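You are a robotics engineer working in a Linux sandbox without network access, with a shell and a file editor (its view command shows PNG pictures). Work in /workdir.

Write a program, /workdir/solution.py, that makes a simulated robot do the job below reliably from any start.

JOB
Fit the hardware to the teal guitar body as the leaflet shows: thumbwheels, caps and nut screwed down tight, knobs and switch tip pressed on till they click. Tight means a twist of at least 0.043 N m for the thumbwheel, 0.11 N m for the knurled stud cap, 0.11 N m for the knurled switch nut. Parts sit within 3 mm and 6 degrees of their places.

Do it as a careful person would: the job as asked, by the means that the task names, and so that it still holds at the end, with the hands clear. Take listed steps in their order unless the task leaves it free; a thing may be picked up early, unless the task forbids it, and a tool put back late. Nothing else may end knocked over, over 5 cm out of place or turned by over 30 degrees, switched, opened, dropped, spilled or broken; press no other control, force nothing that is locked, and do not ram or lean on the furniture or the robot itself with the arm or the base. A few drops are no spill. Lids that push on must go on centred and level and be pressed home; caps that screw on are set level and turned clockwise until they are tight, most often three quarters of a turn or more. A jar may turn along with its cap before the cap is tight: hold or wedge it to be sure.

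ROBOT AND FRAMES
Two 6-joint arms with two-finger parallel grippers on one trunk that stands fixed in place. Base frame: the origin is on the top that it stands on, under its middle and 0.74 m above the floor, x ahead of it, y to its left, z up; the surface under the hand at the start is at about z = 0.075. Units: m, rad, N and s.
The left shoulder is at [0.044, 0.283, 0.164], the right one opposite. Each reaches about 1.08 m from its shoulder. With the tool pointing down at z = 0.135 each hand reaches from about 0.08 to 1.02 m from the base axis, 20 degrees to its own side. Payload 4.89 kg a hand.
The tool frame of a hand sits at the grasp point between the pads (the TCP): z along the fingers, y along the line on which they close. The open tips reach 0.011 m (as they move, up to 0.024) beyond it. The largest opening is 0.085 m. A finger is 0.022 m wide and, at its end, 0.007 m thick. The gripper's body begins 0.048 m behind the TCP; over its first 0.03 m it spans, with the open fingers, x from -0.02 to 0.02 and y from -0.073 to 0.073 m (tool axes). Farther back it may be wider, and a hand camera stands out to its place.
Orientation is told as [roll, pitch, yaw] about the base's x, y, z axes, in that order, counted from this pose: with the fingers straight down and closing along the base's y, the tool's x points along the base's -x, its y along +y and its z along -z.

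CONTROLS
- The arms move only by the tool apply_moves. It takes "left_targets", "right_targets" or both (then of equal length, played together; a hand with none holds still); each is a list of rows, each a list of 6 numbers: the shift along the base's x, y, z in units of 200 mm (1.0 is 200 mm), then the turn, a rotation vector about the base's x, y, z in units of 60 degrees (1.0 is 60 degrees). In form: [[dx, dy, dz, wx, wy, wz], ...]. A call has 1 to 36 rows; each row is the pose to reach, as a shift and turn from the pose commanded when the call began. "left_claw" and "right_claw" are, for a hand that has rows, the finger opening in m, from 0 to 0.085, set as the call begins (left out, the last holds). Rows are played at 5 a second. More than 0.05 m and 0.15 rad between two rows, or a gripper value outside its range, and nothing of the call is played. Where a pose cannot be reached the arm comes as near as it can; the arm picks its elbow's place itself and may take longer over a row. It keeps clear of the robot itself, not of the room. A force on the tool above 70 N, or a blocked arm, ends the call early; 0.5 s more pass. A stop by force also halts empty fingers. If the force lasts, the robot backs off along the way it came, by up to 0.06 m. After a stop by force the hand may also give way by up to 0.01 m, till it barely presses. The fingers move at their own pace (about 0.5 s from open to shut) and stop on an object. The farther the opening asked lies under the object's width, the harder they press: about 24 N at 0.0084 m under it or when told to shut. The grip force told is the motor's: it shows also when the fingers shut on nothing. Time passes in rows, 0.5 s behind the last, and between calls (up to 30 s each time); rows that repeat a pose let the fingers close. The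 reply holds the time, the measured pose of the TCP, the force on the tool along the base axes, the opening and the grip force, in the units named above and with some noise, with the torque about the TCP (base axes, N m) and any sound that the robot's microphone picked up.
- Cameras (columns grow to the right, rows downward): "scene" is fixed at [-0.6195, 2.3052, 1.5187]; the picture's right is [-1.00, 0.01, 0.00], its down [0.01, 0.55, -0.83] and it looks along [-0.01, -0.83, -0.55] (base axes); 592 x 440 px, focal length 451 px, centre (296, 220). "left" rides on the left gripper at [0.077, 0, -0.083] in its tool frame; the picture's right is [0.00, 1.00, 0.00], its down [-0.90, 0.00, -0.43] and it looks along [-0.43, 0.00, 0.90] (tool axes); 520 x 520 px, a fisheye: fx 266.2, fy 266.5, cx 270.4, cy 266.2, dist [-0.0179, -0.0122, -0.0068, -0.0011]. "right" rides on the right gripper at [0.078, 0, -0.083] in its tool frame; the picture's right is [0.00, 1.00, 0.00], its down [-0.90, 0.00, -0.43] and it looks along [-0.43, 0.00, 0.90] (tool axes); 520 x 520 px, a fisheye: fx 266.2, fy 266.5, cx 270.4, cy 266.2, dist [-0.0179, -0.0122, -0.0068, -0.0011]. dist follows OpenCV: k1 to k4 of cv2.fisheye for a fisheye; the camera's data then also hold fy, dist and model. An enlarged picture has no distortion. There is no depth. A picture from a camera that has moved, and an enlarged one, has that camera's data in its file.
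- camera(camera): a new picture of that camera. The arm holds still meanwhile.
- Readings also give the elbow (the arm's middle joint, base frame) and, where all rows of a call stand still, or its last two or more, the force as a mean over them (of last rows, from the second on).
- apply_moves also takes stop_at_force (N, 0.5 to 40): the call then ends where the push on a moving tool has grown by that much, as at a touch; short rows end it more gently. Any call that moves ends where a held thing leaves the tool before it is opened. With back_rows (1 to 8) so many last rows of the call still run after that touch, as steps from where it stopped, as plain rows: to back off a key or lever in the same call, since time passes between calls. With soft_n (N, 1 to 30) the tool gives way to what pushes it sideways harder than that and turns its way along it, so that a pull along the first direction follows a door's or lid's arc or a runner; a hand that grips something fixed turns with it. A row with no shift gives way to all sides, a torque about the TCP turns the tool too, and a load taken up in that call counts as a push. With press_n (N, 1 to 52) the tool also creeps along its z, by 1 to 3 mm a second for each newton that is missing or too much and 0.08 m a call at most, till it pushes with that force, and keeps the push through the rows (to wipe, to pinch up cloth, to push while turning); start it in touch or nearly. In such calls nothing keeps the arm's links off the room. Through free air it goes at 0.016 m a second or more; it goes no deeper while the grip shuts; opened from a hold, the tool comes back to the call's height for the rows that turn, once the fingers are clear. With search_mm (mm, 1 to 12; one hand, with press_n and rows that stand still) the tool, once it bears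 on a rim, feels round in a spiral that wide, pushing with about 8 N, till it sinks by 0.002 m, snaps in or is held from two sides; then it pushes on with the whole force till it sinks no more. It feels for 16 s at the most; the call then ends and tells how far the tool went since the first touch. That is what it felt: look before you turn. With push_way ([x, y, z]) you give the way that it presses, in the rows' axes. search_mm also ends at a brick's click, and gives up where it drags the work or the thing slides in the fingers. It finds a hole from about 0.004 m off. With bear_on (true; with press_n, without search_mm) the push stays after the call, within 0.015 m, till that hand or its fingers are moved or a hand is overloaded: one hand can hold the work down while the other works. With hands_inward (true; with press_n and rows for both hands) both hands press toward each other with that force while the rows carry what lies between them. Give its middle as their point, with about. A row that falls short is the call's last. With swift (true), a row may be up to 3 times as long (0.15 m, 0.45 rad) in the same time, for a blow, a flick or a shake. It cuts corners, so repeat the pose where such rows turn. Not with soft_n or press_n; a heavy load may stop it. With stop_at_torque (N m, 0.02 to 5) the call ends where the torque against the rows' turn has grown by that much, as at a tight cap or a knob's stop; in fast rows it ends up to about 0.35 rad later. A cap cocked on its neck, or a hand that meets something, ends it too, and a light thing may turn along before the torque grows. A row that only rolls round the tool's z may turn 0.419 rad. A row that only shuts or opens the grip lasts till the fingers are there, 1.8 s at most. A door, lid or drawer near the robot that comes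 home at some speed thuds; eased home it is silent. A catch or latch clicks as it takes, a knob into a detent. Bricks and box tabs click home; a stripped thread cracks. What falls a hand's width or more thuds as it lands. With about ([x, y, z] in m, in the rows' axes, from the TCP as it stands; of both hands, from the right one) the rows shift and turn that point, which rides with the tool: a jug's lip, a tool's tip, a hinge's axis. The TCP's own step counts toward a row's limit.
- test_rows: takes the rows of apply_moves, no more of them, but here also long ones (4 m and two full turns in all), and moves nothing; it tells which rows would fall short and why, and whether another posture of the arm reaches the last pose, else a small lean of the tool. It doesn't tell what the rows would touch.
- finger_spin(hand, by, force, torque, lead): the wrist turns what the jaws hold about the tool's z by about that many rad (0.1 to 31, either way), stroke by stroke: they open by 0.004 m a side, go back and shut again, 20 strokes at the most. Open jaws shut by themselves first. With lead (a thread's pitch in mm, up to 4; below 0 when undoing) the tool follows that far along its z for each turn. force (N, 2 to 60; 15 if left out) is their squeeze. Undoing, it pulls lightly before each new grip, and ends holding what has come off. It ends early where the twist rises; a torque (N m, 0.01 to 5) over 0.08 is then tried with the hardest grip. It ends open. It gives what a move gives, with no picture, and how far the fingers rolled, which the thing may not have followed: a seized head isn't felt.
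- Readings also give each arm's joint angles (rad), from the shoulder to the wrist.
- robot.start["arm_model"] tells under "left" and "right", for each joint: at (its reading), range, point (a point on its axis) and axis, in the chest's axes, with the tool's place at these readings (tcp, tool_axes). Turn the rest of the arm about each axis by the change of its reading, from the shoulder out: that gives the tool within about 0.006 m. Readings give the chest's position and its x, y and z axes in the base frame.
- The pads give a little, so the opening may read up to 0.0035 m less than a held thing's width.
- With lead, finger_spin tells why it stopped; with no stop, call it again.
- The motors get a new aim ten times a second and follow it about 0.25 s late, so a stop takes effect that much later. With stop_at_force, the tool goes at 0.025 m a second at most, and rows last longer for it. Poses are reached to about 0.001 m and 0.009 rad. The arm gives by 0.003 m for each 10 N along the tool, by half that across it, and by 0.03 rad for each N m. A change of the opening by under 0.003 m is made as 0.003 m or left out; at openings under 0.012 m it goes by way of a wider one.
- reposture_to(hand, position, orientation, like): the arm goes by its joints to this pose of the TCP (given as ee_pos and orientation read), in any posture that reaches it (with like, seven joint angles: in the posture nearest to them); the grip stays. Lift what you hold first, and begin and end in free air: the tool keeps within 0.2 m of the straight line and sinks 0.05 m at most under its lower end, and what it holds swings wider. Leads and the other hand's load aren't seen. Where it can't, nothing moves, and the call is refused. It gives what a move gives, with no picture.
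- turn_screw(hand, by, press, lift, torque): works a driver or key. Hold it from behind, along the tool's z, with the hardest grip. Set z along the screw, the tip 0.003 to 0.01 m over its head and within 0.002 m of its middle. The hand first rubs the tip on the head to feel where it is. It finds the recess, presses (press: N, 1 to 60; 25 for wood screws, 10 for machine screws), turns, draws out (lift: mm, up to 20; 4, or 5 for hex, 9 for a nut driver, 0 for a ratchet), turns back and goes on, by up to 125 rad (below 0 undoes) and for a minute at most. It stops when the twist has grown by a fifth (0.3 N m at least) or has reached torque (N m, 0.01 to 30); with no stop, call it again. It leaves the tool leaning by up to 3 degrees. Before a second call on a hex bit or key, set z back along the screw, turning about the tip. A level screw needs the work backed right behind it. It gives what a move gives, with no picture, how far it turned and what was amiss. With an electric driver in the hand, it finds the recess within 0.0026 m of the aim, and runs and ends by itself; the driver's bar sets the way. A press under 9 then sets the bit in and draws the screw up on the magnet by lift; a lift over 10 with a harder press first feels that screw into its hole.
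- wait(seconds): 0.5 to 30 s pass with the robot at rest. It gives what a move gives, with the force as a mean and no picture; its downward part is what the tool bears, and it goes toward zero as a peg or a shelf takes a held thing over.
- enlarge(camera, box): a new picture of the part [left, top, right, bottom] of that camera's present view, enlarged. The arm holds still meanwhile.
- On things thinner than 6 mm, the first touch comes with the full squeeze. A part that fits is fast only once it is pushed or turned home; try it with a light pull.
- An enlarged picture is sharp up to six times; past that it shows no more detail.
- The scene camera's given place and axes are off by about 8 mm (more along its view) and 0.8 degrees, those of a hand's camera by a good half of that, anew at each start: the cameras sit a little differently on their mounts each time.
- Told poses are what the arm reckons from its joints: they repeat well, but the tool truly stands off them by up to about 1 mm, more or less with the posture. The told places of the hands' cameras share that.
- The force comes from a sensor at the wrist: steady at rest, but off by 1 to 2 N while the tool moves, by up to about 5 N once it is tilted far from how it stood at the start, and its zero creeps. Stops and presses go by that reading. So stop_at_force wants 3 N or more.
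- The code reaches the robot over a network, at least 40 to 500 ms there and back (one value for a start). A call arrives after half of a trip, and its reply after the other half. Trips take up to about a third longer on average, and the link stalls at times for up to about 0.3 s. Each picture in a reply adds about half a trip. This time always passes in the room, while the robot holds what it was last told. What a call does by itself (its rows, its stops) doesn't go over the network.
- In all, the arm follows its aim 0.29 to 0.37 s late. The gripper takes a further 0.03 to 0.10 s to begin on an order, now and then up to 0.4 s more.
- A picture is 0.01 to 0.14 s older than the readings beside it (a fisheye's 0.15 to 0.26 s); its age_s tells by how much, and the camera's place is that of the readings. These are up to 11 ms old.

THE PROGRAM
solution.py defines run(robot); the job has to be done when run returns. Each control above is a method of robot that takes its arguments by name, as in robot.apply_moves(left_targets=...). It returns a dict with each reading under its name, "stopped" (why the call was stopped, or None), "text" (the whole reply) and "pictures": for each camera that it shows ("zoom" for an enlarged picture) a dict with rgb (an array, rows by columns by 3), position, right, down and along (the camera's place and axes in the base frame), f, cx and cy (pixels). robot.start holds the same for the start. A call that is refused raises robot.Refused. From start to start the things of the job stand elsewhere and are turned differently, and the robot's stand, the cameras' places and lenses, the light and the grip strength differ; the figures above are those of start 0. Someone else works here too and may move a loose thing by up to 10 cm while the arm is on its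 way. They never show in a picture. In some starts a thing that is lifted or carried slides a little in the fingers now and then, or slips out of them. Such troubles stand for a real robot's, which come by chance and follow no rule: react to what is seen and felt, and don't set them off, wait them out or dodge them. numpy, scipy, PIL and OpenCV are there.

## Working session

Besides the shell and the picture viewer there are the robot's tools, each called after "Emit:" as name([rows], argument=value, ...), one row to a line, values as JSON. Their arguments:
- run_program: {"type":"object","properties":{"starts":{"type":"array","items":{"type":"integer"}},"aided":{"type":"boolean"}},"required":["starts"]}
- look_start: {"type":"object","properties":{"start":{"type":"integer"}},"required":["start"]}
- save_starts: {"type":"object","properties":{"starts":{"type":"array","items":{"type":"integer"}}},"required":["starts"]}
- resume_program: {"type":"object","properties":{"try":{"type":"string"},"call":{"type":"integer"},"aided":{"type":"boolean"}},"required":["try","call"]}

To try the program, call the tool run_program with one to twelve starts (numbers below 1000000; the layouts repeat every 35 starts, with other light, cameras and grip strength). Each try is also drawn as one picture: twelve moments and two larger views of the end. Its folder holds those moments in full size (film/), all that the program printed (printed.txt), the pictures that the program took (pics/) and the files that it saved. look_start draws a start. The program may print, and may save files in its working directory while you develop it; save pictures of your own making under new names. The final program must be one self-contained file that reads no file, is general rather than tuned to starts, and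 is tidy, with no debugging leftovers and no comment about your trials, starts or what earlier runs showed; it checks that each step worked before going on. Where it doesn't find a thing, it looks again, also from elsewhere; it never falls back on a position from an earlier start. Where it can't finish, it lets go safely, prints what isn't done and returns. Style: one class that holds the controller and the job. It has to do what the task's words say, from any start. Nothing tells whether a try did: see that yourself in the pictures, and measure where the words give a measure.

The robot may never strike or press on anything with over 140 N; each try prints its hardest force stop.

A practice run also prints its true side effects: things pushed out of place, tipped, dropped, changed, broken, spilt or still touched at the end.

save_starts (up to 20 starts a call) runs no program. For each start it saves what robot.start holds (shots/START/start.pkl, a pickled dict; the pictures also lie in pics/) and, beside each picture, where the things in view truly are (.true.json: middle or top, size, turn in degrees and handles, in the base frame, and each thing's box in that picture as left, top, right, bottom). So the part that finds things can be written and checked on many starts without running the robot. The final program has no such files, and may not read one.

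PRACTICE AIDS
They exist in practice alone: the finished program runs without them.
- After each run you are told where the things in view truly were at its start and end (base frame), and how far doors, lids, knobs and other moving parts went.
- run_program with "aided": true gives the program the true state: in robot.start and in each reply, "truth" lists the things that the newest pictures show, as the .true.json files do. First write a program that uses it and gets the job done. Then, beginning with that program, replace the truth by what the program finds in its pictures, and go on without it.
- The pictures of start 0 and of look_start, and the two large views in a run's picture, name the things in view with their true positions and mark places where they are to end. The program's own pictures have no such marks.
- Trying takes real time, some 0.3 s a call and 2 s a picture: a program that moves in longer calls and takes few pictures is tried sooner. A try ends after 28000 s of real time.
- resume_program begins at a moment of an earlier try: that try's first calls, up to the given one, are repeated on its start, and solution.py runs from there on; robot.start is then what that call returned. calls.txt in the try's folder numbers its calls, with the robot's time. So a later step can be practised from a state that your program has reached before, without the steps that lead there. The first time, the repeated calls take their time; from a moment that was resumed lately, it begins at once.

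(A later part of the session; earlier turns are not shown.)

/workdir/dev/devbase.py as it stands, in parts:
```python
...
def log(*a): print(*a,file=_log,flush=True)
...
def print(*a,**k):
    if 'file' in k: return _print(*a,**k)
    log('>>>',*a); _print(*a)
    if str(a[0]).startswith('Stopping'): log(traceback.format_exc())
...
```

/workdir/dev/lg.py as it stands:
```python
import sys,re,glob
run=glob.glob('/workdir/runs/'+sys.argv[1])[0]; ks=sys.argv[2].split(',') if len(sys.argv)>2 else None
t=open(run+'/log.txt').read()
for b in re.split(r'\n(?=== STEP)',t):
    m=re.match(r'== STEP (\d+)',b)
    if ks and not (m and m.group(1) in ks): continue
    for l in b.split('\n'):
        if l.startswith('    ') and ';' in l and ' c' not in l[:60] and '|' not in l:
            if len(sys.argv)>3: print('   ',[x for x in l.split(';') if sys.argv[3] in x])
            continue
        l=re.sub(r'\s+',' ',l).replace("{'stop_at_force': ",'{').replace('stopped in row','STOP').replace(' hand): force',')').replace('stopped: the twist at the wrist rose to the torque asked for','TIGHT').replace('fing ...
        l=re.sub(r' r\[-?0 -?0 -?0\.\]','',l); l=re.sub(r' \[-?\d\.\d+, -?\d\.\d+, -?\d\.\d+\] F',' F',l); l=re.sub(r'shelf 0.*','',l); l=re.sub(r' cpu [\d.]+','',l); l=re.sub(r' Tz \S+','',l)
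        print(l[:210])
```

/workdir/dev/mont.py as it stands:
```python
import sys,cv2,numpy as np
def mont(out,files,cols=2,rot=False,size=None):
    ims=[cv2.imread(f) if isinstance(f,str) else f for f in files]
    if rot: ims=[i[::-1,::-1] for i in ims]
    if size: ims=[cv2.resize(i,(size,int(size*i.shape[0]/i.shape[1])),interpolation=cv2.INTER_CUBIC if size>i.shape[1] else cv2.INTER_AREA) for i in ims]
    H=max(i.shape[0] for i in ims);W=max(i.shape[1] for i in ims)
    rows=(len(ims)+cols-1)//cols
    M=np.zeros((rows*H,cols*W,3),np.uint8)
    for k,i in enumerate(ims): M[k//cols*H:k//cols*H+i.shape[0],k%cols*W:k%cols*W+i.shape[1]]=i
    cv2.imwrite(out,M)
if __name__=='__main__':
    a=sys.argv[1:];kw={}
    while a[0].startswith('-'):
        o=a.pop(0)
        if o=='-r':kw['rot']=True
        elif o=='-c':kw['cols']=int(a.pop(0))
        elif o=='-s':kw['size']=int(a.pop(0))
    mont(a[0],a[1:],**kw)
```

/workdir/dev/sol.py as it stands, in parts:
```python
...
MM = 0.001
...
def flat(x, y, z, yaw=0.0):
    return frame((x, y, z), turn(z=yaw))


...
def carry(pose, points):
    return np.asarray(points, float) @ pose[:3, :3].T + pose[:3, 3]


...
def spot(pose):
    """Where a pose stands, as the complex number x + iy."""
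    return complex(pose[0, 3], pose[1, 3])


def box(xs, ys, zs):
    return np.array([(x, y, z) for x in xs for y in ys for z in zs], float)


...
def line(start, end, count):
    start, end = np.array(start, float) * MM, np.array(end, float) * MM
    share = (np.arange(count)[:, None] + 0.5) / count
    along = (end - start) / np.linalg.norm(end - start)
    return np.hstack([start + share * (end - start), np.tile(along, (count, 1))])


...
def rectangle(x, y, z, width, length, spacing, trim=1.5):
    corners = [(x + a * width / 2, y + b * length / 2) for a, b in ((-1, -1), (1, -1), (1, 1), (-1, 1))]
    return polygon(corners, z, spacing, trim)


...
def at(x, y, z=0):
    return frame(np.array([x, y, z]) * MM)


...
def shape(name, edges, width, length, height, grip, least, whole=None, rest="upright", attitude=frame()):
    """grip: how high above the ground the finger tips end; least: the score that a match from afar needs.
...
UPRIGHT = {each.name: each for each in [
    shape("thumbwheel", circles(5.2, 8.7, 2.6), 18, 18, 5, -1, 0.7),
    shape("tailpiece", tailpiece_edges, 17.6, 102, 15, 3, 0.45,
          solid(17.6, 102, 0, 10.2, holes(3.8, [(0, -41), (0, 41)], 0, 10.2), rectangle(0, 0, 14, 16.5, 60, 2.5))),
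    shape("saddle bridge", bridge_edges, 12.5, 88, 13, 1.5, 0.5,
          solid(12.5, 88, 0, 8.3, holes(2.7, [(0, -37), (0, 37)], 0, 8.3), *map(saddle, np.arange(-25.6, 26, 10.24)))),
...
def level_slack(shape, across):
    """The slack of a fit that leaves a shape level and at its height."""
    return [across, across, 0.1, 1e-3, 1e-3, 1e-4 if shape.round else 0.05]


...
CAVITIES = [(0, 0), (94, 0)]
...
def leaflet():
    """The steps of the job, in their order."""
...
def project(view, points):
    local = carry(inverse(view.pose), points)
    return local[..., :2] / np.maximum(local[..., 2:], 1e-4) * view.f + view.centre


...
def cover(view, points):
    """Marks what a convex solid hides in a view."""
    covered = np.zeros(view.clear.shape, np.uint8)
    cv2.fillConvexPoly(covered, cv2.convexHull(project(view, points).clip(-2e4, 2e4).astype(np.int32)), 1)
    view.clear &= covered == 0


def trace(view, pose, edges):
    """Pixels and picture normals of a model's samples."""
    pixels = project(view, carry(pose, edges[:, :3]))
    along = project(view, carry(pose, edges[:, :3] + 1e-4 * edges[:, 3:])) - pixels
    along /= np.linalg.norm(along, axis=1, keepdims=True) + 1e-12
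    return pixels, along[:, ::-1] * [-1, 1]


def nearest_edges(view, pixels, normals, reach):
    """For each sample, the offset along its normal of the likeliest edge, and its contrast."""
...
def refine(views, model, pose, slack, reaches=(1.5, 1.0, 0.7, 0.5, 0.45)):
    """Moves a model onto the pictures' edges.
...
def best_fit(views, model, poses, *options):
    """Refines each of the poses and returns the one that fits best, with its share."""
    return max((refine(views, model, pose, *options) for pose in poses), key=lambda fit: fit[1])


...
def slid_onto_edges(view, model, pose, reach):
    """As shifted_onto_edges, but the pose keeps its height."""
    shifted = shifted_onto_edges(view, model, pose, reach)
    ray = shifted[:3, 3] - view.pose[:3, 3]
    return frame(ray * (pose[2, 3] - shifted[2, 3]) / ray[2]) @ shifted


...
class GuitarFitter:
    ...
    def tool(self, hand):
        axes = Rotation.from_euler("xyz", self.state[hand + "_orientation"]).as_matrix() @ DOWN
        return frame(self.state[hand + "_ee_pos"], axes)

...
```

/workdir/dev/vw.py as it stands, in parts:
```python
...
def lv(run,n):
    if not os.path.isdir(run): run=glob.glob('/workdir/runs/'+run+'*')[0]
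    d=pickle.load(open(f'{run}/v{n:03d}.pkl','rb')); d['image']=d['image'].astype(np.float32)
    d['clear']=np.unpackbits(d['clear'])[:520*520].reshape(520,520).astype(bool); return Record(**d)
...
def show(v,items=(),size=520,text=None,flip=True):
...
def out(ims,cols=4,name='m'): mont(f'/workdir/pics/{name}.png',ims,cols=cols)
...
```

View /workdir/pics/m.png

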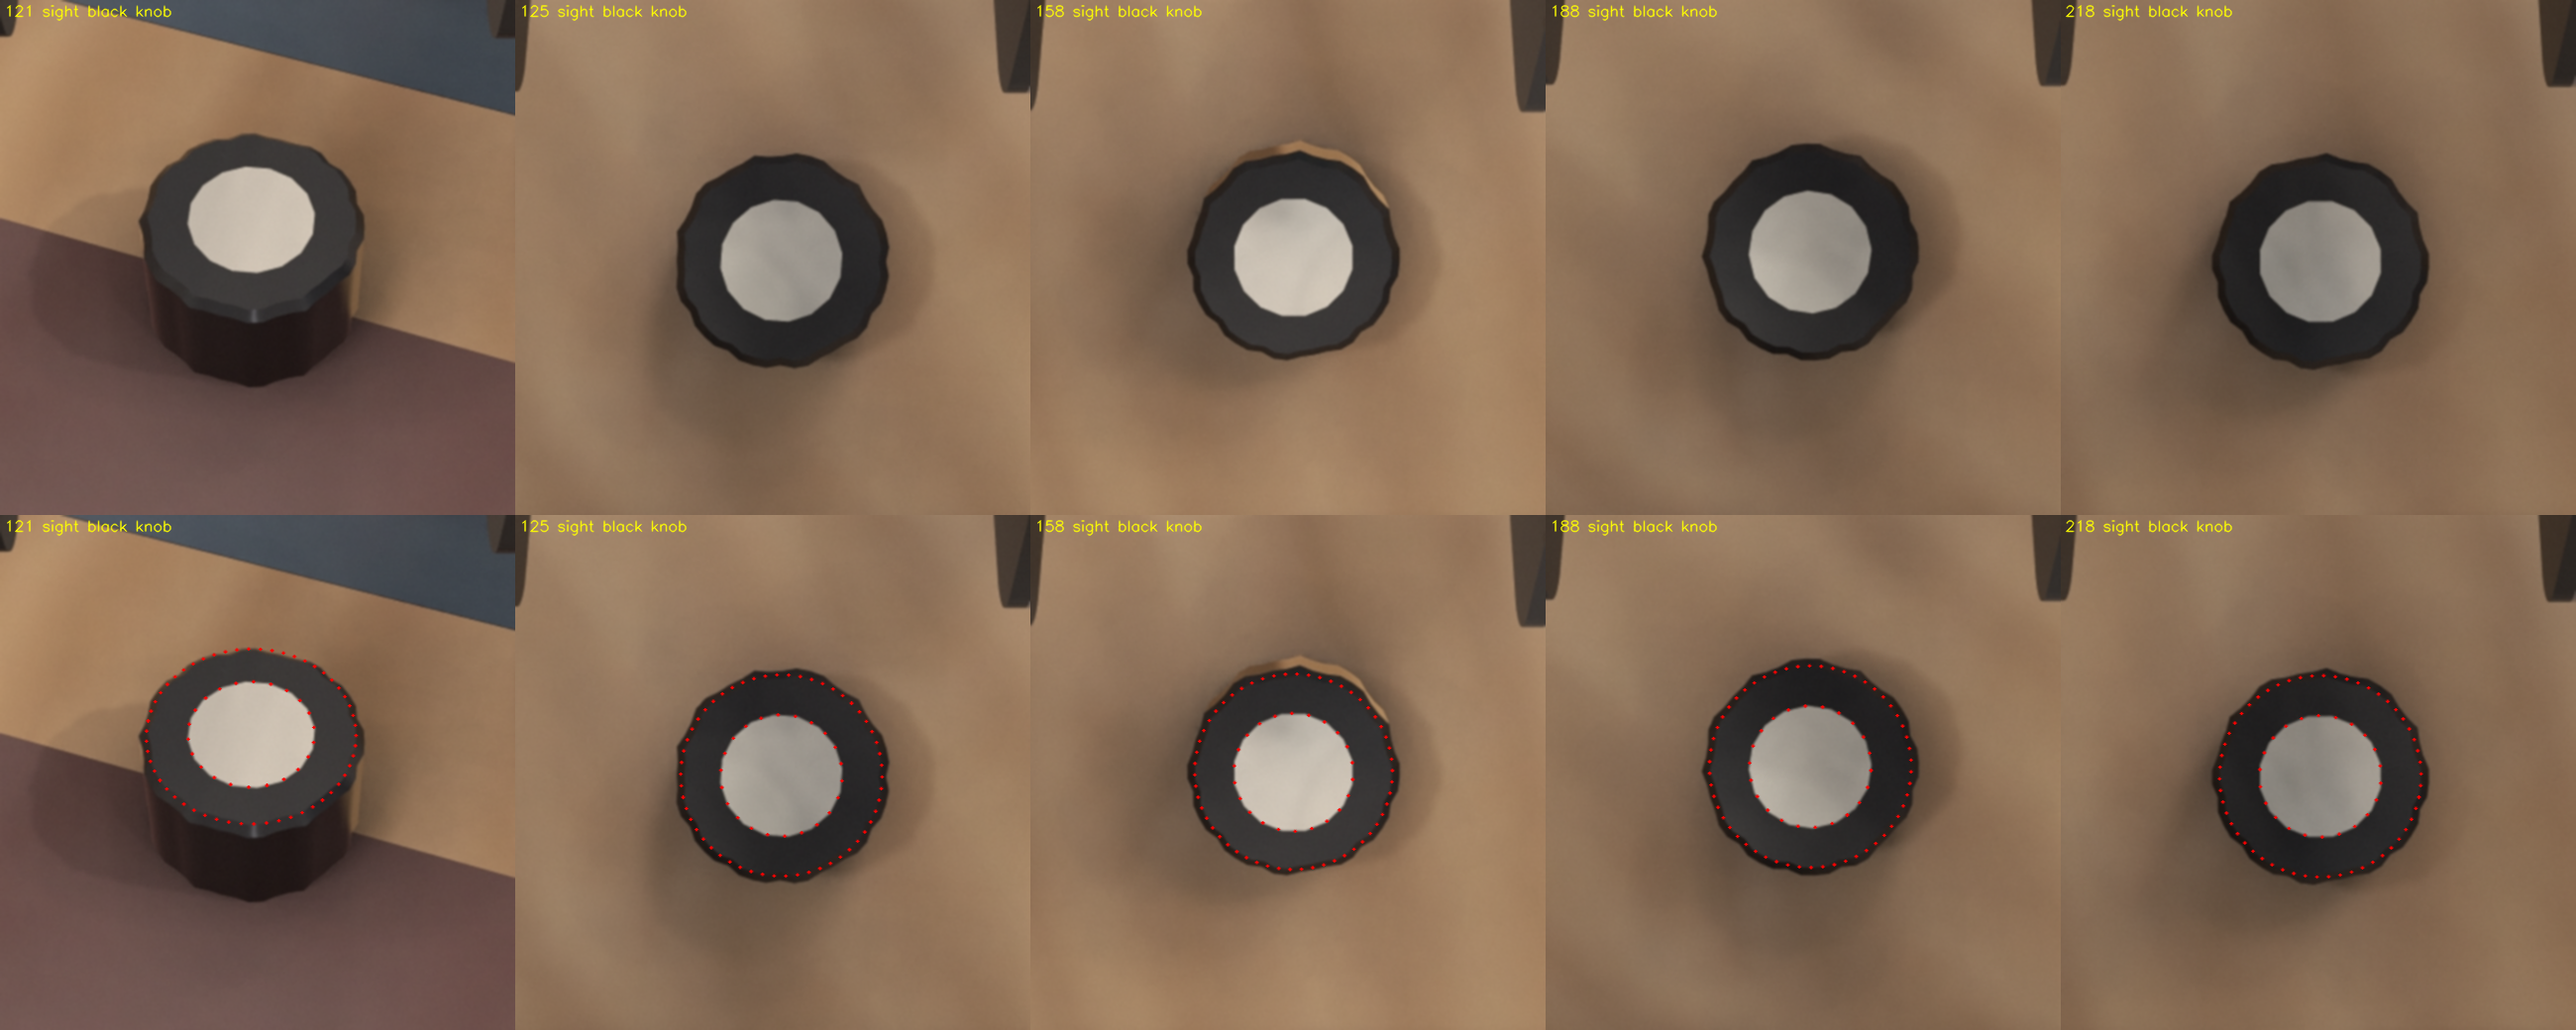

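```bash
cd /workdir/dev; cat > k2.py <<'EOF'
import re,glob,collections,numpy as np
S=collections.defaultdict(list); H=collections.defaultdict(list); T=collections.defaultdict(list); R=collections.defaultdict(list)
for f in sorted(glob.glob('/workdir/runs/0[23]*/log.txt')):
    run=f.split('/')[-2]
    if int(run[:3])<24: continue
    name=None; tilt=0
    for l in open(f):
        m=re.match(r'== STEP \d+ (.*) call',l)
        if m: name=m[1]
        m=re.match(r'  go .* t(-?[\d.]+) gap',l)
        if m: tilt=float(m[1])
        m=re.match(r'  sight v(\d+) (.*) (upright|lying|flipped|aside|askew)(\*?) (True|False) .* q \[(.*)\]',l)
        if m: S[m[2]+'/'+m[3]].append((max(float(x.strip(" '")) for x in m[6].split(',')),m[5][0],tilt,run[:3]+'_'+run[9:],m[1]))
        m=re.match(r'  held v(\d+) .* q([\d.]+)',l)
        if m: H[name].append((float(m[2]),run[:3]+'_'+run[9:],m[1]))
        m=re.match(r'  site v(\d+) .* q([\d.]+)',l)
        if m: T[name].append((float(m[2]),run[:3]+'_'+run[9:],m[1]))
        m=re.match(r'  recentre v(\d+) .* q([\d.]+)',l)
        if m: R[name].append((float(m[2]),run[:3]+'_'+run[9:],m[1]))
for k,v in sorted(S.items()):
    ok=sorted(x for x in v if x[1]=='T'); print('%-24s'%k,len(ok),'med %.2f'%np.median([x[0] for x in ok]) if ok else '','low',' '.join('%.2f(t%.2f %s v%s)'%(x[0],x[2],x[3],x[4]) for x in ok[:3]),'| F:',' '.join('%.2f(%s v%s)'%(x[0],x[3],x[4]) for x in v if x[1]=='F' and x[3]!='033_49'))
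for N,D in (('held',H),('site',T),('recentre',R)):
    print(N)
    for k,v in D.items():
        v=sorted(v); print('  %-16s'%k,len(v),'med %.2f'%np.median([x[0] for x in v]),' '.join('%.2f(%s v%s)'%x for x in v[:4]))
EOF
python k2.py
```

```text
black knob/upright       42 med 0.88 low 0.72(t0.30 030_9 v131) 0.76(t-0.15 026_17 v132) 0.76(t0.30 030_19 v149) | F: 0.68(030_19 v146)
black pickup/flipped     8 med 0.95 low 0.77(t1.05 028_12 v99) 0.92(t1.05 028_17 v138) 0.94(t1.05 028_17 v132) | F: 
black pickup/lying       4 med 1.00 low 0.91(t1.05 028_17 v141) 1.00(t1.05 028_12 v101) 1.00(t1.05 028_17 v140) | F: 
black pickup/upright     48 med 1.00 low 0.94(t0.00 030_19 v89) 0.96(t0.00 028_17 v144) 0.96(t0.00 028_9 v416) | F: 0.28(029_12 v49)
gold knob/upright        48 med 0.91 low 0.75(t0.45 026_17 v126) 0.76(t0.45 030_9 v121) 0.79(t0.00 030_9 v123) | F: 
pickup ring/flipped      9 med 0.99 low 0.73(t0.00 029_17 v72) 0.76(t0.00 029_17 v70) 0.85(t0.30 029_17 v69) | F: 
pickup ring/lying        8 med 0.99 low 0.68(t0.00 028_9 v462) 0.76(t0.15 028_12 v166) 0.99(t0.00 028_9 v439) | F: 0.59(028_12 v152) 0.33(028_12 v156) 0.58(028_12 v167) 0.46(028_17 v167) 0.44(028_17 v170) 0.60(028_17 v194) 0.52(028_17 v197) 0.42(028_17 v212) 0.66(028_9 v463) 0.33(028_9 v492) 0.53(028_9 v521)
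pickup ring/upright      93 med 1.00 low 0.71(t0.00 029_6 v59) 0.71(t0.00 029_9 v55) 0.72(t0.00 029_6 v58) | F: 0.57(028_17 v189) 0.59(028_17 v225)
saddle bridge/aside      30 med 0.73 low 0.66(t0.00 028_9 v389) 0.67(t1.05 028_17 v42) 0.67(t1.05 028_17 v51) | F: 0.52(028_17 v57) 0.66(028_9 v371)
saddle bridge/askew      13 med 0.99 low 0.98(t0.00 029_6 v40) 0.99(t0.00 029_12 v40) 0.99(t0.00 029_12 v41) | F: 
saddle bridge/flipped    72 med 0.84 low 0.68(t0.15 028_9 v385) 0.71(t1.05 028_17 v84) 0.74(t0.00 028_12 v42) | F: 0.62(028_17 v105)
saddle bridge/lying      5 med 0.99 low 0.95(t1.05 029_12 v45) 0.96(t1.05 029_17 v40) 0.99(t1.05 029_17 v53) | F: 
saddle bridge/upright    52 med 0.99 low 0.68(t0.00 027_17 v57) 0.73(t0.00 028_9 v367) 0.79(t0.00 027_12 v52) | F: 0.06(026_18 v42) 0.60(027_17 v58) 0.51(027_6 v62) 0.40(027_6 v65)
silver pickup/flipped    3 med 0.96 low 0.92(t1.05 028_9 v403) 0.96(t0.00 028_9 v400) 0.98(t0.00 028_9 v401) | F: 
silver pickup/lying      1 med 0.97 low 0.97(t1.05 028_9 v405) | F: 
silver pickup/upright    38 med 1.00 low 0.78(t0.00 026_18 v86) 0.83(t0.00 030_19 v74) 0.89(t0.00 026_18 v80) | F: 0.04(027_9 v37)
stud cap/upright         47 med 1.00 low 0.91(t-0.45 033_49 v59) 0.91(t0.00 030_9 v53) 0.94(t-0.15 033_40 v57) | F: 
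switch nut/upright       20 med 1.00 low 0.99(t0.00 024_11 v91) 0.99(t0.00 030_19 v111) 0.99(t0.00 030_37 v97) | F: 
switch plate/upright     19 med 1.00 low 0.99(t0.00 033_42 v94) 1.00(t0.00 024_10 v103) 1.00(t0.00 024_11 v86) | F: 
switch tip/flipped       1 med 0.71 low 0.71(t0.60 024_9 v162) | F: 0.26(024_9 v177)
switch tip/lying         80 med 1.00 low 0.80(t0.30 024_9 v142) 0.93(t1.05 024_9 v163) 0.97(t0.00 031_37 v54) | F: 0.23(024_9 v129) 0.45(024_9 v143) 0.27(024_9 v149) 0.50(024_9 v164)
switch tip/upright       20 med 1.00 low 0.97(t-0.15 031_13 v53) 0.97(t0.00 026_12 v106) 0.99(t-0.15 030_13 v159) | F: 0.45(024_9 v127) 0.34(024_9 v147)
tailpiece/aside          3 med 0.84 low 0.81(t0.00 029_12 v22) 0.84(t0.00 029_12 v21) 0.93(t1.05 029_12 v24) | F: 
tailpiece/flipped        12 med 1.00 low 0.98(t0.00 029_6 v25) 0.99(t0.00 028_6 v25) 0.99(t0.00 028_9 v25) | F: 
tailpiece/lying          230 med 0.99 low 0.70(t0.30 028_9 v240) 0.76(t0.30 028_9 v226) 0.76(t0.45 028_9 v151) | F: 0.60(028_9 v91) 0.46(028_9 v106) 0.28(028_9 v121) 0.66(028_9 v329)
tailpiece/upright        55 med 0.98 low 0.90(t0.00 029_12 v28) 0.91(t0.00 024_6 v36) 0.91(t0.00 032_105 v41) | F: 0.12(032_105 v37)
thumbwheel/upright       40 med 1.00 low 0.95(t0.00 030_37 v30) 0.95(t0.00 033_40 v17) 0.95(t0.00 033_40 v26) | F: 0.53(026_13 v41) 0.49(026_13 v44) 0.37(026_13 v47) 0.33(026_13 v50) 0.44(026_13 v77) 0.46(026_13 v80) 0.51(026_13 v83) 0.33(026_13 v86) 0.53(026_13 v113) 0.40(026_13 v116) 0.51(026_13 v119) 0.46(026_13 v122)
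held
  thumbwheel       117 med 0.92 0.80(024_10 v21) 0.83(032_38 v31) 0.84(032_36 v31) 0.85(030_19 v29)
  tailpiece        148 med 0.84 0.36(028_9 v270) 0.41(028_9 v39) 0.47(028_9 v19) 0.51(028_6 v20)
  saddle bridge    104 med 0.90 0.16(029_17 v45) 0.24(028_17 v33) 0.39(029_17 v35) 0.43(028_12 v58)
  stud cap         120 med 1.00 0.64(024_9 v59) 0.67(030_9 v64) 0.69(030_13 v98) 0.79(024_11 v57)
  silver pickup    81 med 1.00 0.31(028_9 v397) 0.76(028_9 v396) 0.78(026_18 v87) 0.79(028_9 v406)
  black pickup     102 med 1.00 0.26(028_12 v93) 0.31(028_17 v128) 0.69(028_12 v91) 0.80(028_17 v126)
  pickup ring      170 med 0.95 0.32(029_9 v56) 0.37(029_17 v75) 0.37(029_6 v60) 0.60(032_105 v85)
  switch plate     57 med 0.98 0.70(033_42 v96) 0.70(033_42 v98) 0.85(033_43 v100) 0.88(030_19 v110)
  switch nut       58 med 0.89 0.78(024_9 v96) 0.78(032_38 v101) 0.79(026_17 v100) 0.80(030_37 v101)
  switch tip       85 med 0.91 0.72(033_43 v115) 0.74(030_19 v131) 0.75(024_10 v120) 0.76(024_11 v104)
  gold knob        90 med 0.81 0.64(030_13 v168) 0.69(026_17 v127) 0.72(024_6 v116) 0.73(024_6 v117)
  black knob       74 med 0.79 0.58(024_6 v127) 0.66(032_39 v123) 0.68(033_43 v134) 0.69(024_10 v138)
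  None             36 med 0.95 0.52(027_9 v33) 0.68(027_12 v63) 0.73(027_12 v58) 0.73(027_6 v53)
site
  thumbwheel       38 med 0.96 0.92(024_10 v20) 0.92(030_37 v33) 0.92(033_40 v20) 0.94(024_10 v31)
  tailpiece        27 med 0.92 0.88(024_9 v39) 0.89(032_105 v44) 0.90(029_9 v34) 0.90(030_9 v41)
  saddle bridge    19 med 0.86 0.76(024_11 v45) 0.77(032_105 v49) 0.79(033_40 v44) 0.79(033_49 v45)
  stud cap         38 med 0.83 0.73(032_105 v63) 0.74(030_19 v68) 0.76(024_10 v74) 0.76(024_11 v50)
  silver pickup    24 med 0.85 0.50(032_105 v73) 0.51(033_49 v73) 0.54(032_38 v75) 0.56(024_11 v69)
  black pickup     27 med 0.73 0.51(024_11 v74) 0.64(029_12 v55) 0.66(024_9 v74) 0.66(029_6 v52)
  pickup ring      45 med 0.83 0.78(024_9 v79) 0.78(028_9 v447) 0.78(032_105 v87) 0.79(026_17 v89)
  switch plate     19 med 0.99 0.96(026_17 v94) 0.97(024_11 v89) 0.97(026_12 v91) 0.97(032_38 v95)
  switch nut       19 med 0.96 0.91(026_17 v99) 0.91(030_37 v100) 0.91(032_39 v95) 0.93(026_12 v96)
  switch tip       19 med 0.96 0.60(031_13 v56) 0.92(033_40 v109) 0.93(032_39 v109) 0.94(024_10 v124)
  gold knob        40 med 0.78 0.70(026_18 v160) 0.72(031_37 v50) 0.72(033_42 v124) 0.74(032_36 v115)
  black knob       33 med 0.76 0.67(026_17 v135) 0.67(033_40 v121) 0.72(033_49 v124) 0.74(024_11 v128)
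recentre
  thumbwheel       183 med 0.96 0.89(033_49 v22) 0.91(024_9 v22) 0.91(024_9 v31) 0.93(024_10 v34)
  stud cap         166 med 1.00 0.88(030_9 v68) 0.91(024_9 v63) 0.91(032_36 v56) 0.91(032_36 v63)
  switch nut       80 med 0.96 0.91(030_37 v105) 0.91(032_38 v105) 0.91(032_39 v100) 0.93(024_10 v116)
```

```bash
cd /workdir/dev; cat > k3.py <<'EOF'
from vw import *
ims=[]
for run,n,k in (('032_start105',73,0),('033_start49',73,0),('032_start38',75,0),('024_start11',74,1),('024_start11',69,0),('029_start12',55,1),('024_start9',74,1),('033_start40',75,0)):
    v=lv(run,n); P=v.body@at(*CAVITIES[k]); print(v.tag)
    if not v.tag.startswith('site'): continue
    sh=UPRIGHT['silver pickup']
    cover(v,carry(v.tool@v.held,sh.hull))
    p,q=best_fit([v],cavity_edges,[P,slid_onto_edges(v,cavity_edges,P,8*MM)],level_slack(sh,1.5)); print(run,n,(p-P)[:2,3]*1000,q)
    v.image[~v.clear]*=.6
    ims+= [show(v,[(p,cavity_edges)])]
out(ims,4)
EOF
python k3.py
```

```text
site silver pickup
032_start105 73 [ 0.24 -0.33] 0.5
site silver pickup
033_start49 73 [-0.37 -0.26] 0.5857142857142857
site silver pickup
032_start38 75 [0.03 0.43] 0.5428571428571428
site black pickup
024_start11 74 [-2.69  2.95] 0.5142857142857142
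site silver pickup
024_start11 69 [-0.42 -1.72] 0.5571428571428572
site black pickup
029_start12 55 [-0.5   0.29] 0.6428571428571429
site black pickup
024_start9 74 [-0.14  0.02] 0.6857142857142857
held black pickup
```

View /workdir/pics/m.png

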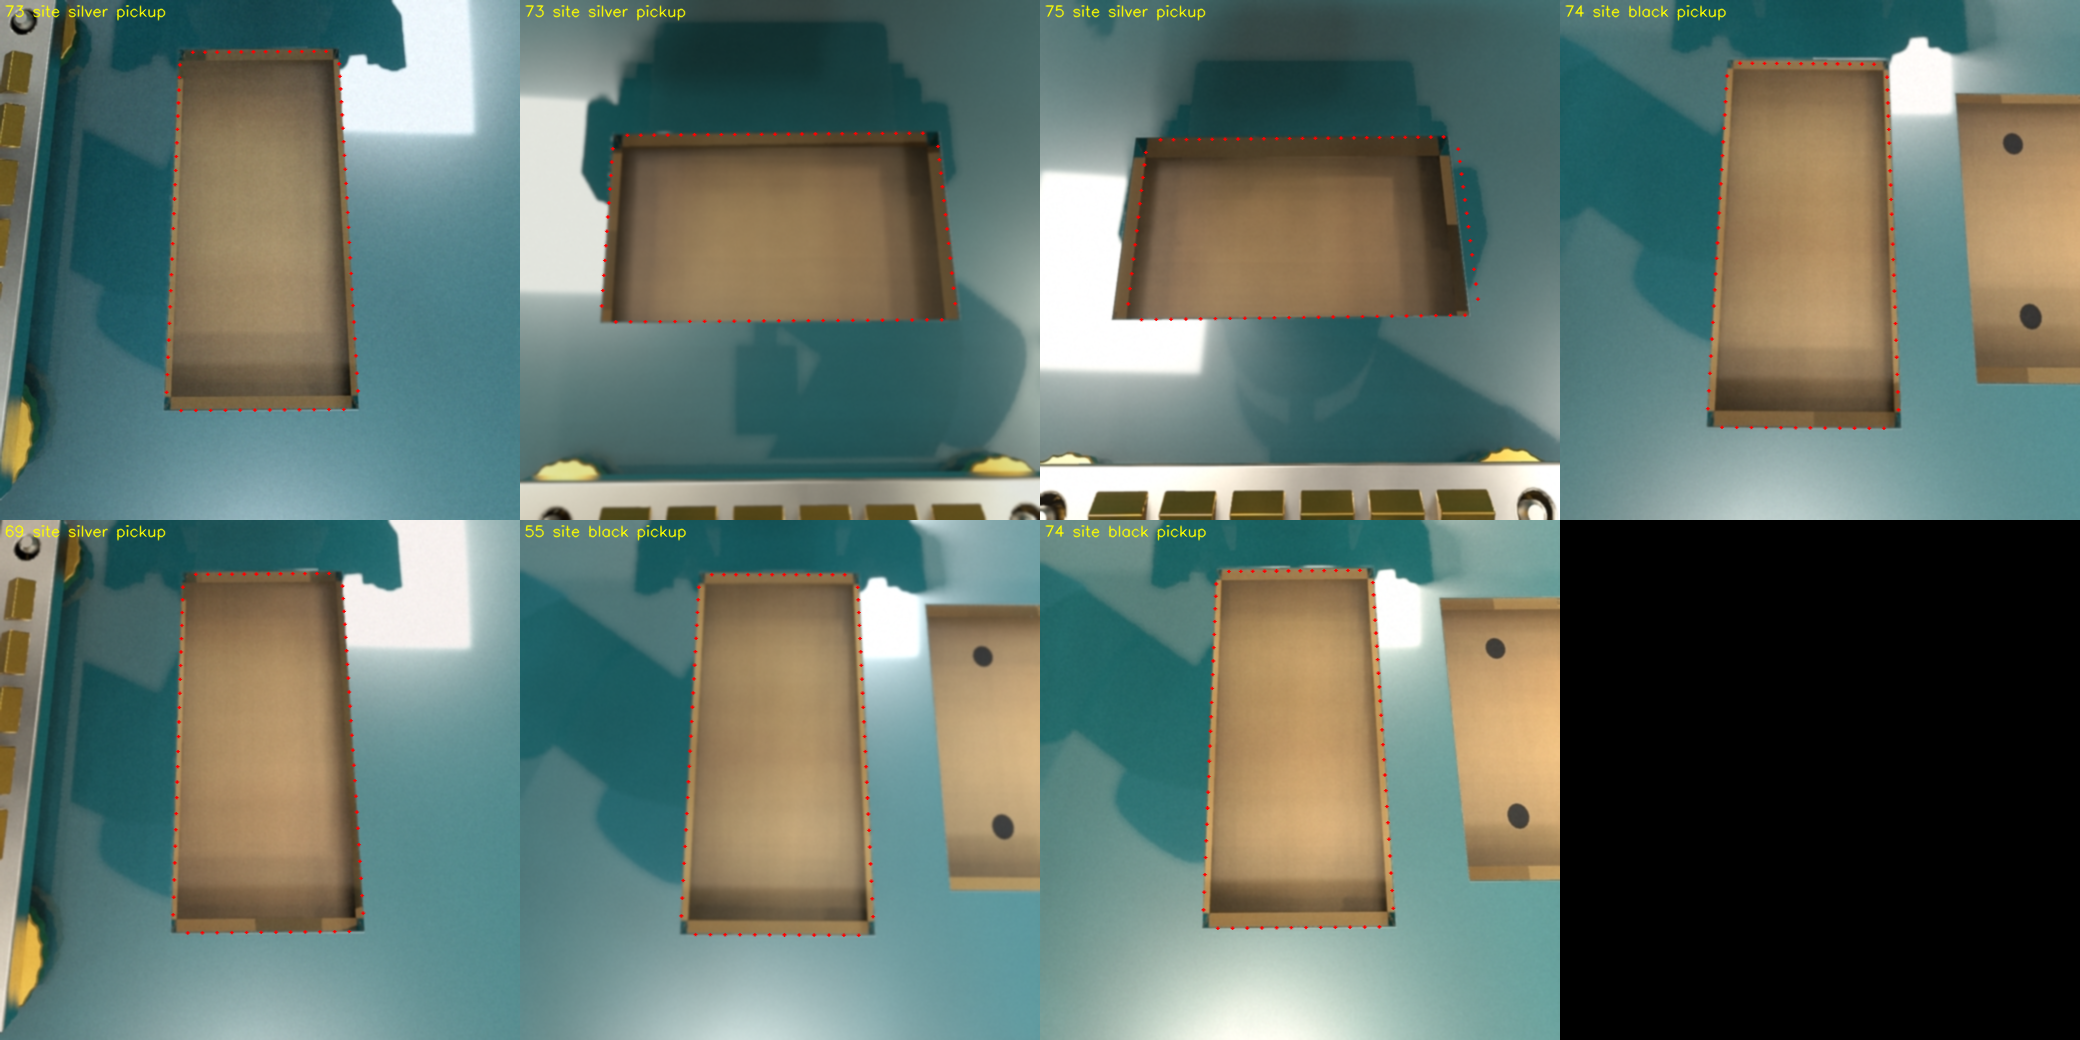

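```bash
cd /workdir/dev; python lg.py 032_start38 6 | head -30; cat > idx.py <<'EOF'
from vw import *
import re
def tagged(pat,first=24):
    for f in sorted(glob.glob('/workdir/runs/0*/log.txt')):
        run=f.split('/')[-2]
        if int(run[:3])<first: continue
        step=None
        for l in open(f):
            m=re.match(r'== STEP (\d+) (.*) call',l)
            if m: step=int(m[1])
            m=re.match(r'  (sight|site|held|recentre) v(\d+)(.*)',l)
            if m and step is not None and re.search(pat,'%s %d %s'%(m[1],step,m[3])): yield run,int(m[2]),step,l
EOF
cat > k4.py <<'EOF'
from idx import *
L=[]
for run,n,k,l in tagged(r'^site [67] '):
    v=lv(run,n); 
    if 'pickup' not in v.tag: continue
    sh=UPRIGHT['silver pickup']; cover(v,carry(v.tool@v.held,sh.hull))
    L.append((run,n,v,v.body@at(*CAVITIES[k-6])))
print(len(L))
res=[]
for run,n,v,P in L:
    p,q=best_fit([v],cavity_edges,[P@flat(a*MM,b*MM,0) for a in(-2,0,2) for b in (-2,0,2)],level_slack(sh,1.5))
    o=[]
    for a,b in (((-18.65,-30),(-18.65,30)),((18.65,-30),(18.65,30)),((-15,-34.65),(15,-34.65)),((-15,34.65),(15,34.65))):
        e=line((*a,0),(*b,0),20); px,nm=trace(v,p,e); off,c=nearest_edges(v,px,nm,5)
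        outw=np.sign(e[0,:2])*(np.abs(e[0,3:5])<.5); d=project(v,carry(p,e[:,:3]+np.r_[outw,0]*MM))-px
        o.append(np.median(off/np.einsum('ij,ij->i',d,nm)))
    res.append((37.3+o[0]+o[1],69.3+o[2]+o[3])); print(run,n,'%.2f'%q,np.round(res[-1],2),end=' | ')
print(np.median(res,axis=0))
EOF
python k4.py
```

```text
== STEP 6 silver pickup call 461 t1606
 go left [590.5 332.2 32.1] y-0.14 t-0.15 gap 80 room 7.7 tests 2 
 sight v72 silver pickup upright True [591.9 332.2 0.] r[0 0 172.3] d [-0.5 0.2] q ['1.00']
 {5} goal [590 332.4 32.1] c472 t1627 [589.7 332.7 32.4] F [-1.0, -0.3, 0.1] gap 80.0 g0 | 
 shut goal [590 332.4 32.1] c473 t1628 [589.6 332.8 32.5] F [-1.9, 0.3, 0.4] gap 68.0 g22 | 
 held v73 [2.5 0.1 32.4] d [0 -0.2 0.1] r[0 0 0.2] q0.97
 {14} goal [590 332.4 48.1] c475 t1631 [589.6 332.9 48.] F [-0.8, 0.2, -1.5] gap 68.0 g22 | 
 go left [446.7 67.3 62.7] y-1.58 t-0.15 gap 75 room 6.8 tests 1 
 held v74 [3.1 0.1 31.6] d [0.7 0 0.7] r[0 0.3 0.] q1.00
 site v75 [446.8 65.4 42.] r[0 0 -89.4] d [0 0.4] coarse [0 0.4] q0.54
 {4} goal [446.7 67.7 60.] c483 t1645 [446.4 68. 74.4] F [-0.5, -0.2, 0.4] gap 68.0 g21 | STOP 8 (left)
 {'press_n': 7, 'search_mm': 3, 'push_way': [0, 0, -1]} goal [446.7 67.7 74.4] c484 t1652 [449.5 67.7 62.2] F [-0.6, -0.3, 0.6] gap 68.0 g22 | the left tool went since the first touch: [0.0028, -0.0002, -0.0119
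 held v76 [3.1 0.1 31.5] d [0.7 0 0.1] r[0 0.1 0.] q1.00
 go left [446.8 65.4 77.8] y0.01 t0.00 gap 43 room 13.4 tests 1 
 shut goal [446.8 65.4 95.3] c492 t1666 [446.4 65.2 95.4] F [-0.9, -0.1, 0.5] gap 0.0 g18 | 
 {4} goal [446.8 65.4 74.7] c493 t1672 [446.9 65.2 79.1] F [-0.9, -0.5, 0.5] gap 0.0 g18 | STOP 25 (left)
 gauge silver pickup 4N foot -12.2
== STEP 6 silver pickup call 857 t2594
 go right [447. 62.6 77.8] y0.01 t0.00 gap 43 room 7.9 tests 1 
 shut goal [447. 62.6 95.3] c861 t2600 [447.4 62.8 95.4] F [1.3, -0.5, -0.4] gap 0.0 g18 | 
 {4} goal [447. 62.6 74.7] c862 t2606 [447.5 62.9 78.6] F [0.8, 0.1, -0.4] gap 0.0 g18 | STOP 25 (right)
 gauge silver pickup 4N foot -12.7c
51
024_start10 84 0.83 [37.56 69.36] | 024_start10 91 0.71 [37.67 69.64] | 024_start11 69 0.69 [37.6  69.22] | 024_start11 74 0.50 [36.42 70.06] | 024_start6 67 0.74 [37.51 69.74] | 024_start6 72 0.71 [37.63 69.6 ] | 024_start9 69 0.81 [37.54 69.75] | 024_start9 74 0.69 [37.52 69.26] | 026_start12 69 0.99 [37.47 69.56] | 026_start12 74 0.74 [37.52 69.28] | 026_start17 70 0.99 [37.47 69.53] | 026_start17 75 1.00 [37.48 69.39] | 026_start18 83 0.93 [37.46 69.53] | 026_start18 85 0.94 [37.48 69.56] | 026_start18 94 0.89 [37.39 69.58] | 026_start18 117 0.80 [37.45 69.4 ] | 028_start12 87 0.86 [37.49 69.67] | 028_start12 106 0.70 [37.63 68.16] | 028_start17 122 1.00 [37.43 69.47] | 028_start17 148 0.99 [37.47 69.39] | 028_start9 410 0.83 [37.5  69.12] | 028_start9 420 0.74 [37.53 69.79] | 029_start12 55 0.66 [37.65 69.36] | 029_start17 62 0.94 [37.55 69.52] | 029_start6 52 0.67 [37.61 69.67] | 029_start9 48 0.76 [37.44 69.6 ] | 030_start13 112 0.87 [37.48 69.62] | 030_start13 117 0.90 [37.54 69.49] | 030_start19 77 0.54 [36.37 69.62] | 030_start19 92 0.80 [37.6  69.24] | 030_start37 70 0.84 [37.47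 69.68] | 030_start37 80 0.74 [37.59 69.49] | 030_start9 74 0.76 [37.62 69.84] | 030_start9 79 0.70 [37.39 69.78] | 032_start105 73 0.63 [37.69 69.32] | 032_start105 80 0.68 [37.66 69.18] | 032_start105 82 0.71 [37.63 69.2 ] | 032_start36 70 0.80 [37.59 69.42] | 032_start36 75 0.91 [37.43 69.2 ] | 032_start38 75 0.64 [37.59 69.49] | 032_start38 80 0.94 [37.45 69.32] | 032_start39 68 0.62 [37.24 69.4 ] | 032_start39 73 0.69 [37.67 69.26] | 033_start40 69 0.95 [37.46 69.39] | 033_start40 74 0.95 [37.36 69.4 ] | 033_start42 72 1.00 [37.54 69.23] | 033_start42 82 0.76 [37.62 69.67] | 033_start43 79 1.00 [37.53 69.39] | 033_start43 84 0.73 [37.62 69.36] | 033_start49 73 0.59 [37.65 69.76] | 033_start49 78 0.71 [37.7  69.28] | [37.53 69.47]
```

```bash
cd /workdir/dev; cat > k5.py <<'EOF'
from idx import *
import collections,sol
def cav(eye): return rectangle(0,0,0,37.55,69.55,3)
ST=leaflet(); D=collections.defaultdict(list)
for run,n,k,l in tagged(r'^site '):
    v=lv(run,n); s=ST[k]
    if v.tag!='site '+s.name or v.held is None: continue
    if not s.shape.hollow: cover(v,carry(v.tool@v.held,s.shape.hull))
    P=v.body@s.site; m=s.marks[0]
    p0,q0=best_fit([v],m,[P,slid_onto_edges(v,m,P,8*MM)],level_slack(s.shape,1.5))
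    if m is cavity_edges: m=cav
    seeds=[slid_onto_edges(v,m,P,8*MM)]+[P@at(*d) for d in box((0,-2.5,2.5),(0,-2.5,2.5),(0,))]
    p1,q1=best_fit([v],m,seeds,level_slack(s.shape,1.5),(1.5,1.0,0.7,0.7))
    p2,q2=refine([v],s.marks[-1] if m is not cav else cav,p1,level_slack(s.shape,0.5),(0.8,0.6,0.45,0.45))
    for mk in s.marks[1:]: p0,_=refine([v],mk,p0,level_slack(s.shape,0.5),(0.8,0.6,0.45,0.45))
    D[s.name].append((q1,q0,abs(spot(p2)-spot(p0))*1000,run,n))
for k,v in D.items():
    a=np.array([x[:3] for x in v]); print(k,len(v),'new q min/med',np.sort(a[:,0])[:3],np.median(a[:,0]).round(2),'old',a[:,1].min().round(2),'d med %.2f'%np.median(a[:,2]),[(round(x[2],2),x[3],x[4],round(x[0],2),round(x[1],2)) for x in v if x[2]>.3])
EOF
time python k5.py
```

```text
thumbwheel 38 new q min/med [0.94 0.94 0.96] 0.96 old 0.9 d med 0.00 []
tailpiece 27 new q min/med [0.89 0.9  0.91] 0.94 old 0.88 d med 0.01 [(1.32, '032_start105', 44, 1.0, 0.89), (0.48, '033_start40', 39, 1.0, 1.0)]
saddle bridge 19 new q min/med [0.77 0.82 0.83] 0.92 old 0.75 d med 0.01 []
stud cap 38 new q min/med [0.82 0.83 0.85] 0.9 old 0.74 d med 0.01 [(1.1, '024_start9', 60, 0.92, 0.82), (0.4, '026_start18', 53, 0.88, 0.83), (1.01, '030_start9', 65, 0.97, 0.85), (1.19, '032_start36', 52, 0.88, 0.76), (0.5, '032_start39', 50, 0.89, 0.83), (0.72, '033_start40', 60, 0.88, 0.85), (1.27, '033_start42', 62, 0.91, 0.8)]
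silver pickup 24 new q min/med [0.97 0.99 1.  ] 1.0 old 0.5 d med 0.13 [(2.29, '032_start38', 75, 0.99, 0.54)]
black pickup 27 new q min/med [0.86 0.99 1.  ] 1.0 old 0.51 d med 0.17 [(0.53, '032_start105', 80, 1.0, 0.68), (0.5, '032_start105', 82, 1.0, 0.71), (0.51, '032_start39', 73, 1.0, 0.7), (0.69, '033_start43', 84, 1.0, 0.73)]
pickup ring 45 new q min/med [0.79 0.79 0.82] 0.83 old 0.78 d med 0.01 []
switch plate 19 new q min/med [0.96 0.97 0.97] 1.0 old 0.96 d med 0.00 []
switch nut 19 new q min/med [0.93 0.98 0.98] 1.0 old 0.87 d med 0.00 [(0.39, '024_start6', 92, 1.0, 1.0), (0.31, '033_start43', 104, 0.98, 0.96)]
switch tip 19 new q min/med [0.72 0.96 0.96] 0.99 old 0.61 d med 0.00 []
gold knob 40 new q min/med [0.67 0.72 0.74] 0.78 old 0.7 d med 0.00 []
black knob 33 new q min/med [0.7  0.7  0.72] 0.76 old 0.65 d med 0.00 []
real	0m27.069s
user	0m24.878s
sys	0m1.327s
```

```bash
cd /workdir/dev; cat > k6.py <<'EOF'
from idx import *
ST=leaflet(); ims=[]
for run,n,k in (('032_start105',44,2),('024_start9',60,5),('030_start9',65,5),('032_start36',52,4),('033_start42',62,5),('033_start40',60,5)):
    v=lv(run,n); s=ST[k]; P=v.body@s.site
    cover(v,carry(v.tool@v.held,s.shape.hull)); m=s.marks[0]
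    p0,q0=best_fit([v],m,[P,slid_onto_edges(v,m,P,8*MM)],level_slack(s.shape,1.5))
    seeds=[slid_onto_edges(v,m,P,8*MM)]+[P@at(*d) for d in box((0,-2.5,2.5),(0,-2.5,2.5),(0,))]
    p1,q1=best_fit([v],m,seeds,level_slack(s.shape,1.5),(1.5,1.0,0.7,0.7))
    p2,q2=refine([v],s.marks[-1],p1,level_slack(s.shape,0.5),(0.8,0.6,0.45,0.45))
    for mk in s.marks[1:]: p0,q0=refine([v],mk,p0,level_slack(s.shape,0.5),(0.8,0.6,0.45,0.45))
    print(run,n,(p0-P)[:2,3]*1000,(p2-P)[:2,3]*1000,q0,q2)
    im=show(v,[(p0,s.marks[-1],(0,0,255)),(p2,s.marks[-1],(0,255,0))],size=1040 if k==2 else 1400)
    c=im.shape[0]//2
    ims.append(cv2.resize(im,(800,800)) if k==2 else im[c-400:c+400,c-400:c+400])
out(ims,3)
EOF
python k6.py; python lg.py 032_start36 4 | head -16
```

```text
032_start105 44 [-0.23  0.47] [-0.26  1.78] 0.8888888888888888 0.9074074074074074
024_start9 60 [ 0.5  -1.19] [-0.26 -0.4 ] 0.7692307692307693 0.8461538461538461
030_start9 65 [-0.13 -0.75] [-0.68  0.1 ] 0.7307692307692307 1.0
032_start36 52 [ 0.06 -0.09] [-1.03  0.4 ] 1.0 0.7307692307692307
033_start42 62 [-0.57  0.61] [ 0.45 -0.15] 1.0 0.8846153846153846
033_start40 60 [-0.78  0.33] [-0.23 -0.13] 0.6538461538461539 0.9615384615384616
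== STEP 4 stud cap call 287 t882
 go right [318.3 -203.8 27.2] y0.31 t0.00 gap 28 room 30.0 tests 2 
 sight v49 stud cap upright True [318.8 -204.2 0.] d [0.5 -0.4] q ['1.00']
 {5} goal [318.8 -204.2 27.2] c298 t901 [318.4 -204.1 26.9] F [-0.2, -0.7, -0.1] gap 27.5 g0 | 
 shut goal [318.8 -204.2 27.2] c299 t903 [318.4 -204.1 26.9] F [-0.5, -0.5, -0.2] gap 15.7 g26 | 
 held v50 [-0.8 0 26.9] d [-0.4 0.6 0.] q0.94
 {14} goal [318.8 -204.2 43.2] c301 t906 [318.3 -204.2 43.5] F [-0.7, 0.1, -1.1] gap 15.7 g26 | 
 go right [407.5 165.2 86.4] y0.84 t-0.00 gap 23 room 5.3 tests 1 
 held v51 [-0.8 0 26.9] d [0 0 -0.] q1.00
 site v52 [408.1 165.8 42.] r[0 0 -89.9] d [0.1 -0.1] coarse [0.3 0.3] q0.76
 {4} goal [407.6 165.1 84.4] c309 t919 [407.4 165.1 85.8] F [0.0, -0.2, 0.0] gap 15.7 g26 | STOP 9 (right)
 held v53 [-1. 0 26.9] d [0 0.1 -0.] q1.00
 go right [408.1 165.8 95.7] y0.84 t0.00 gap 23 room 12.4 tests 1 
 shut goal [408.1 165.8 102.7] c316 t929 [407.3 165.9 103.] F [-0.4, -0.5, 0.1] gap 0.0 g22 | 
 {4} goal [408.1 165.8 86.1] c317 t932 [407.2 165.7 94.7] F [-0.3, -0.1, 0.6] gap 0.0 g16 | STOP 14 (right)
 gauge stud cap 4N foot 16.4
```

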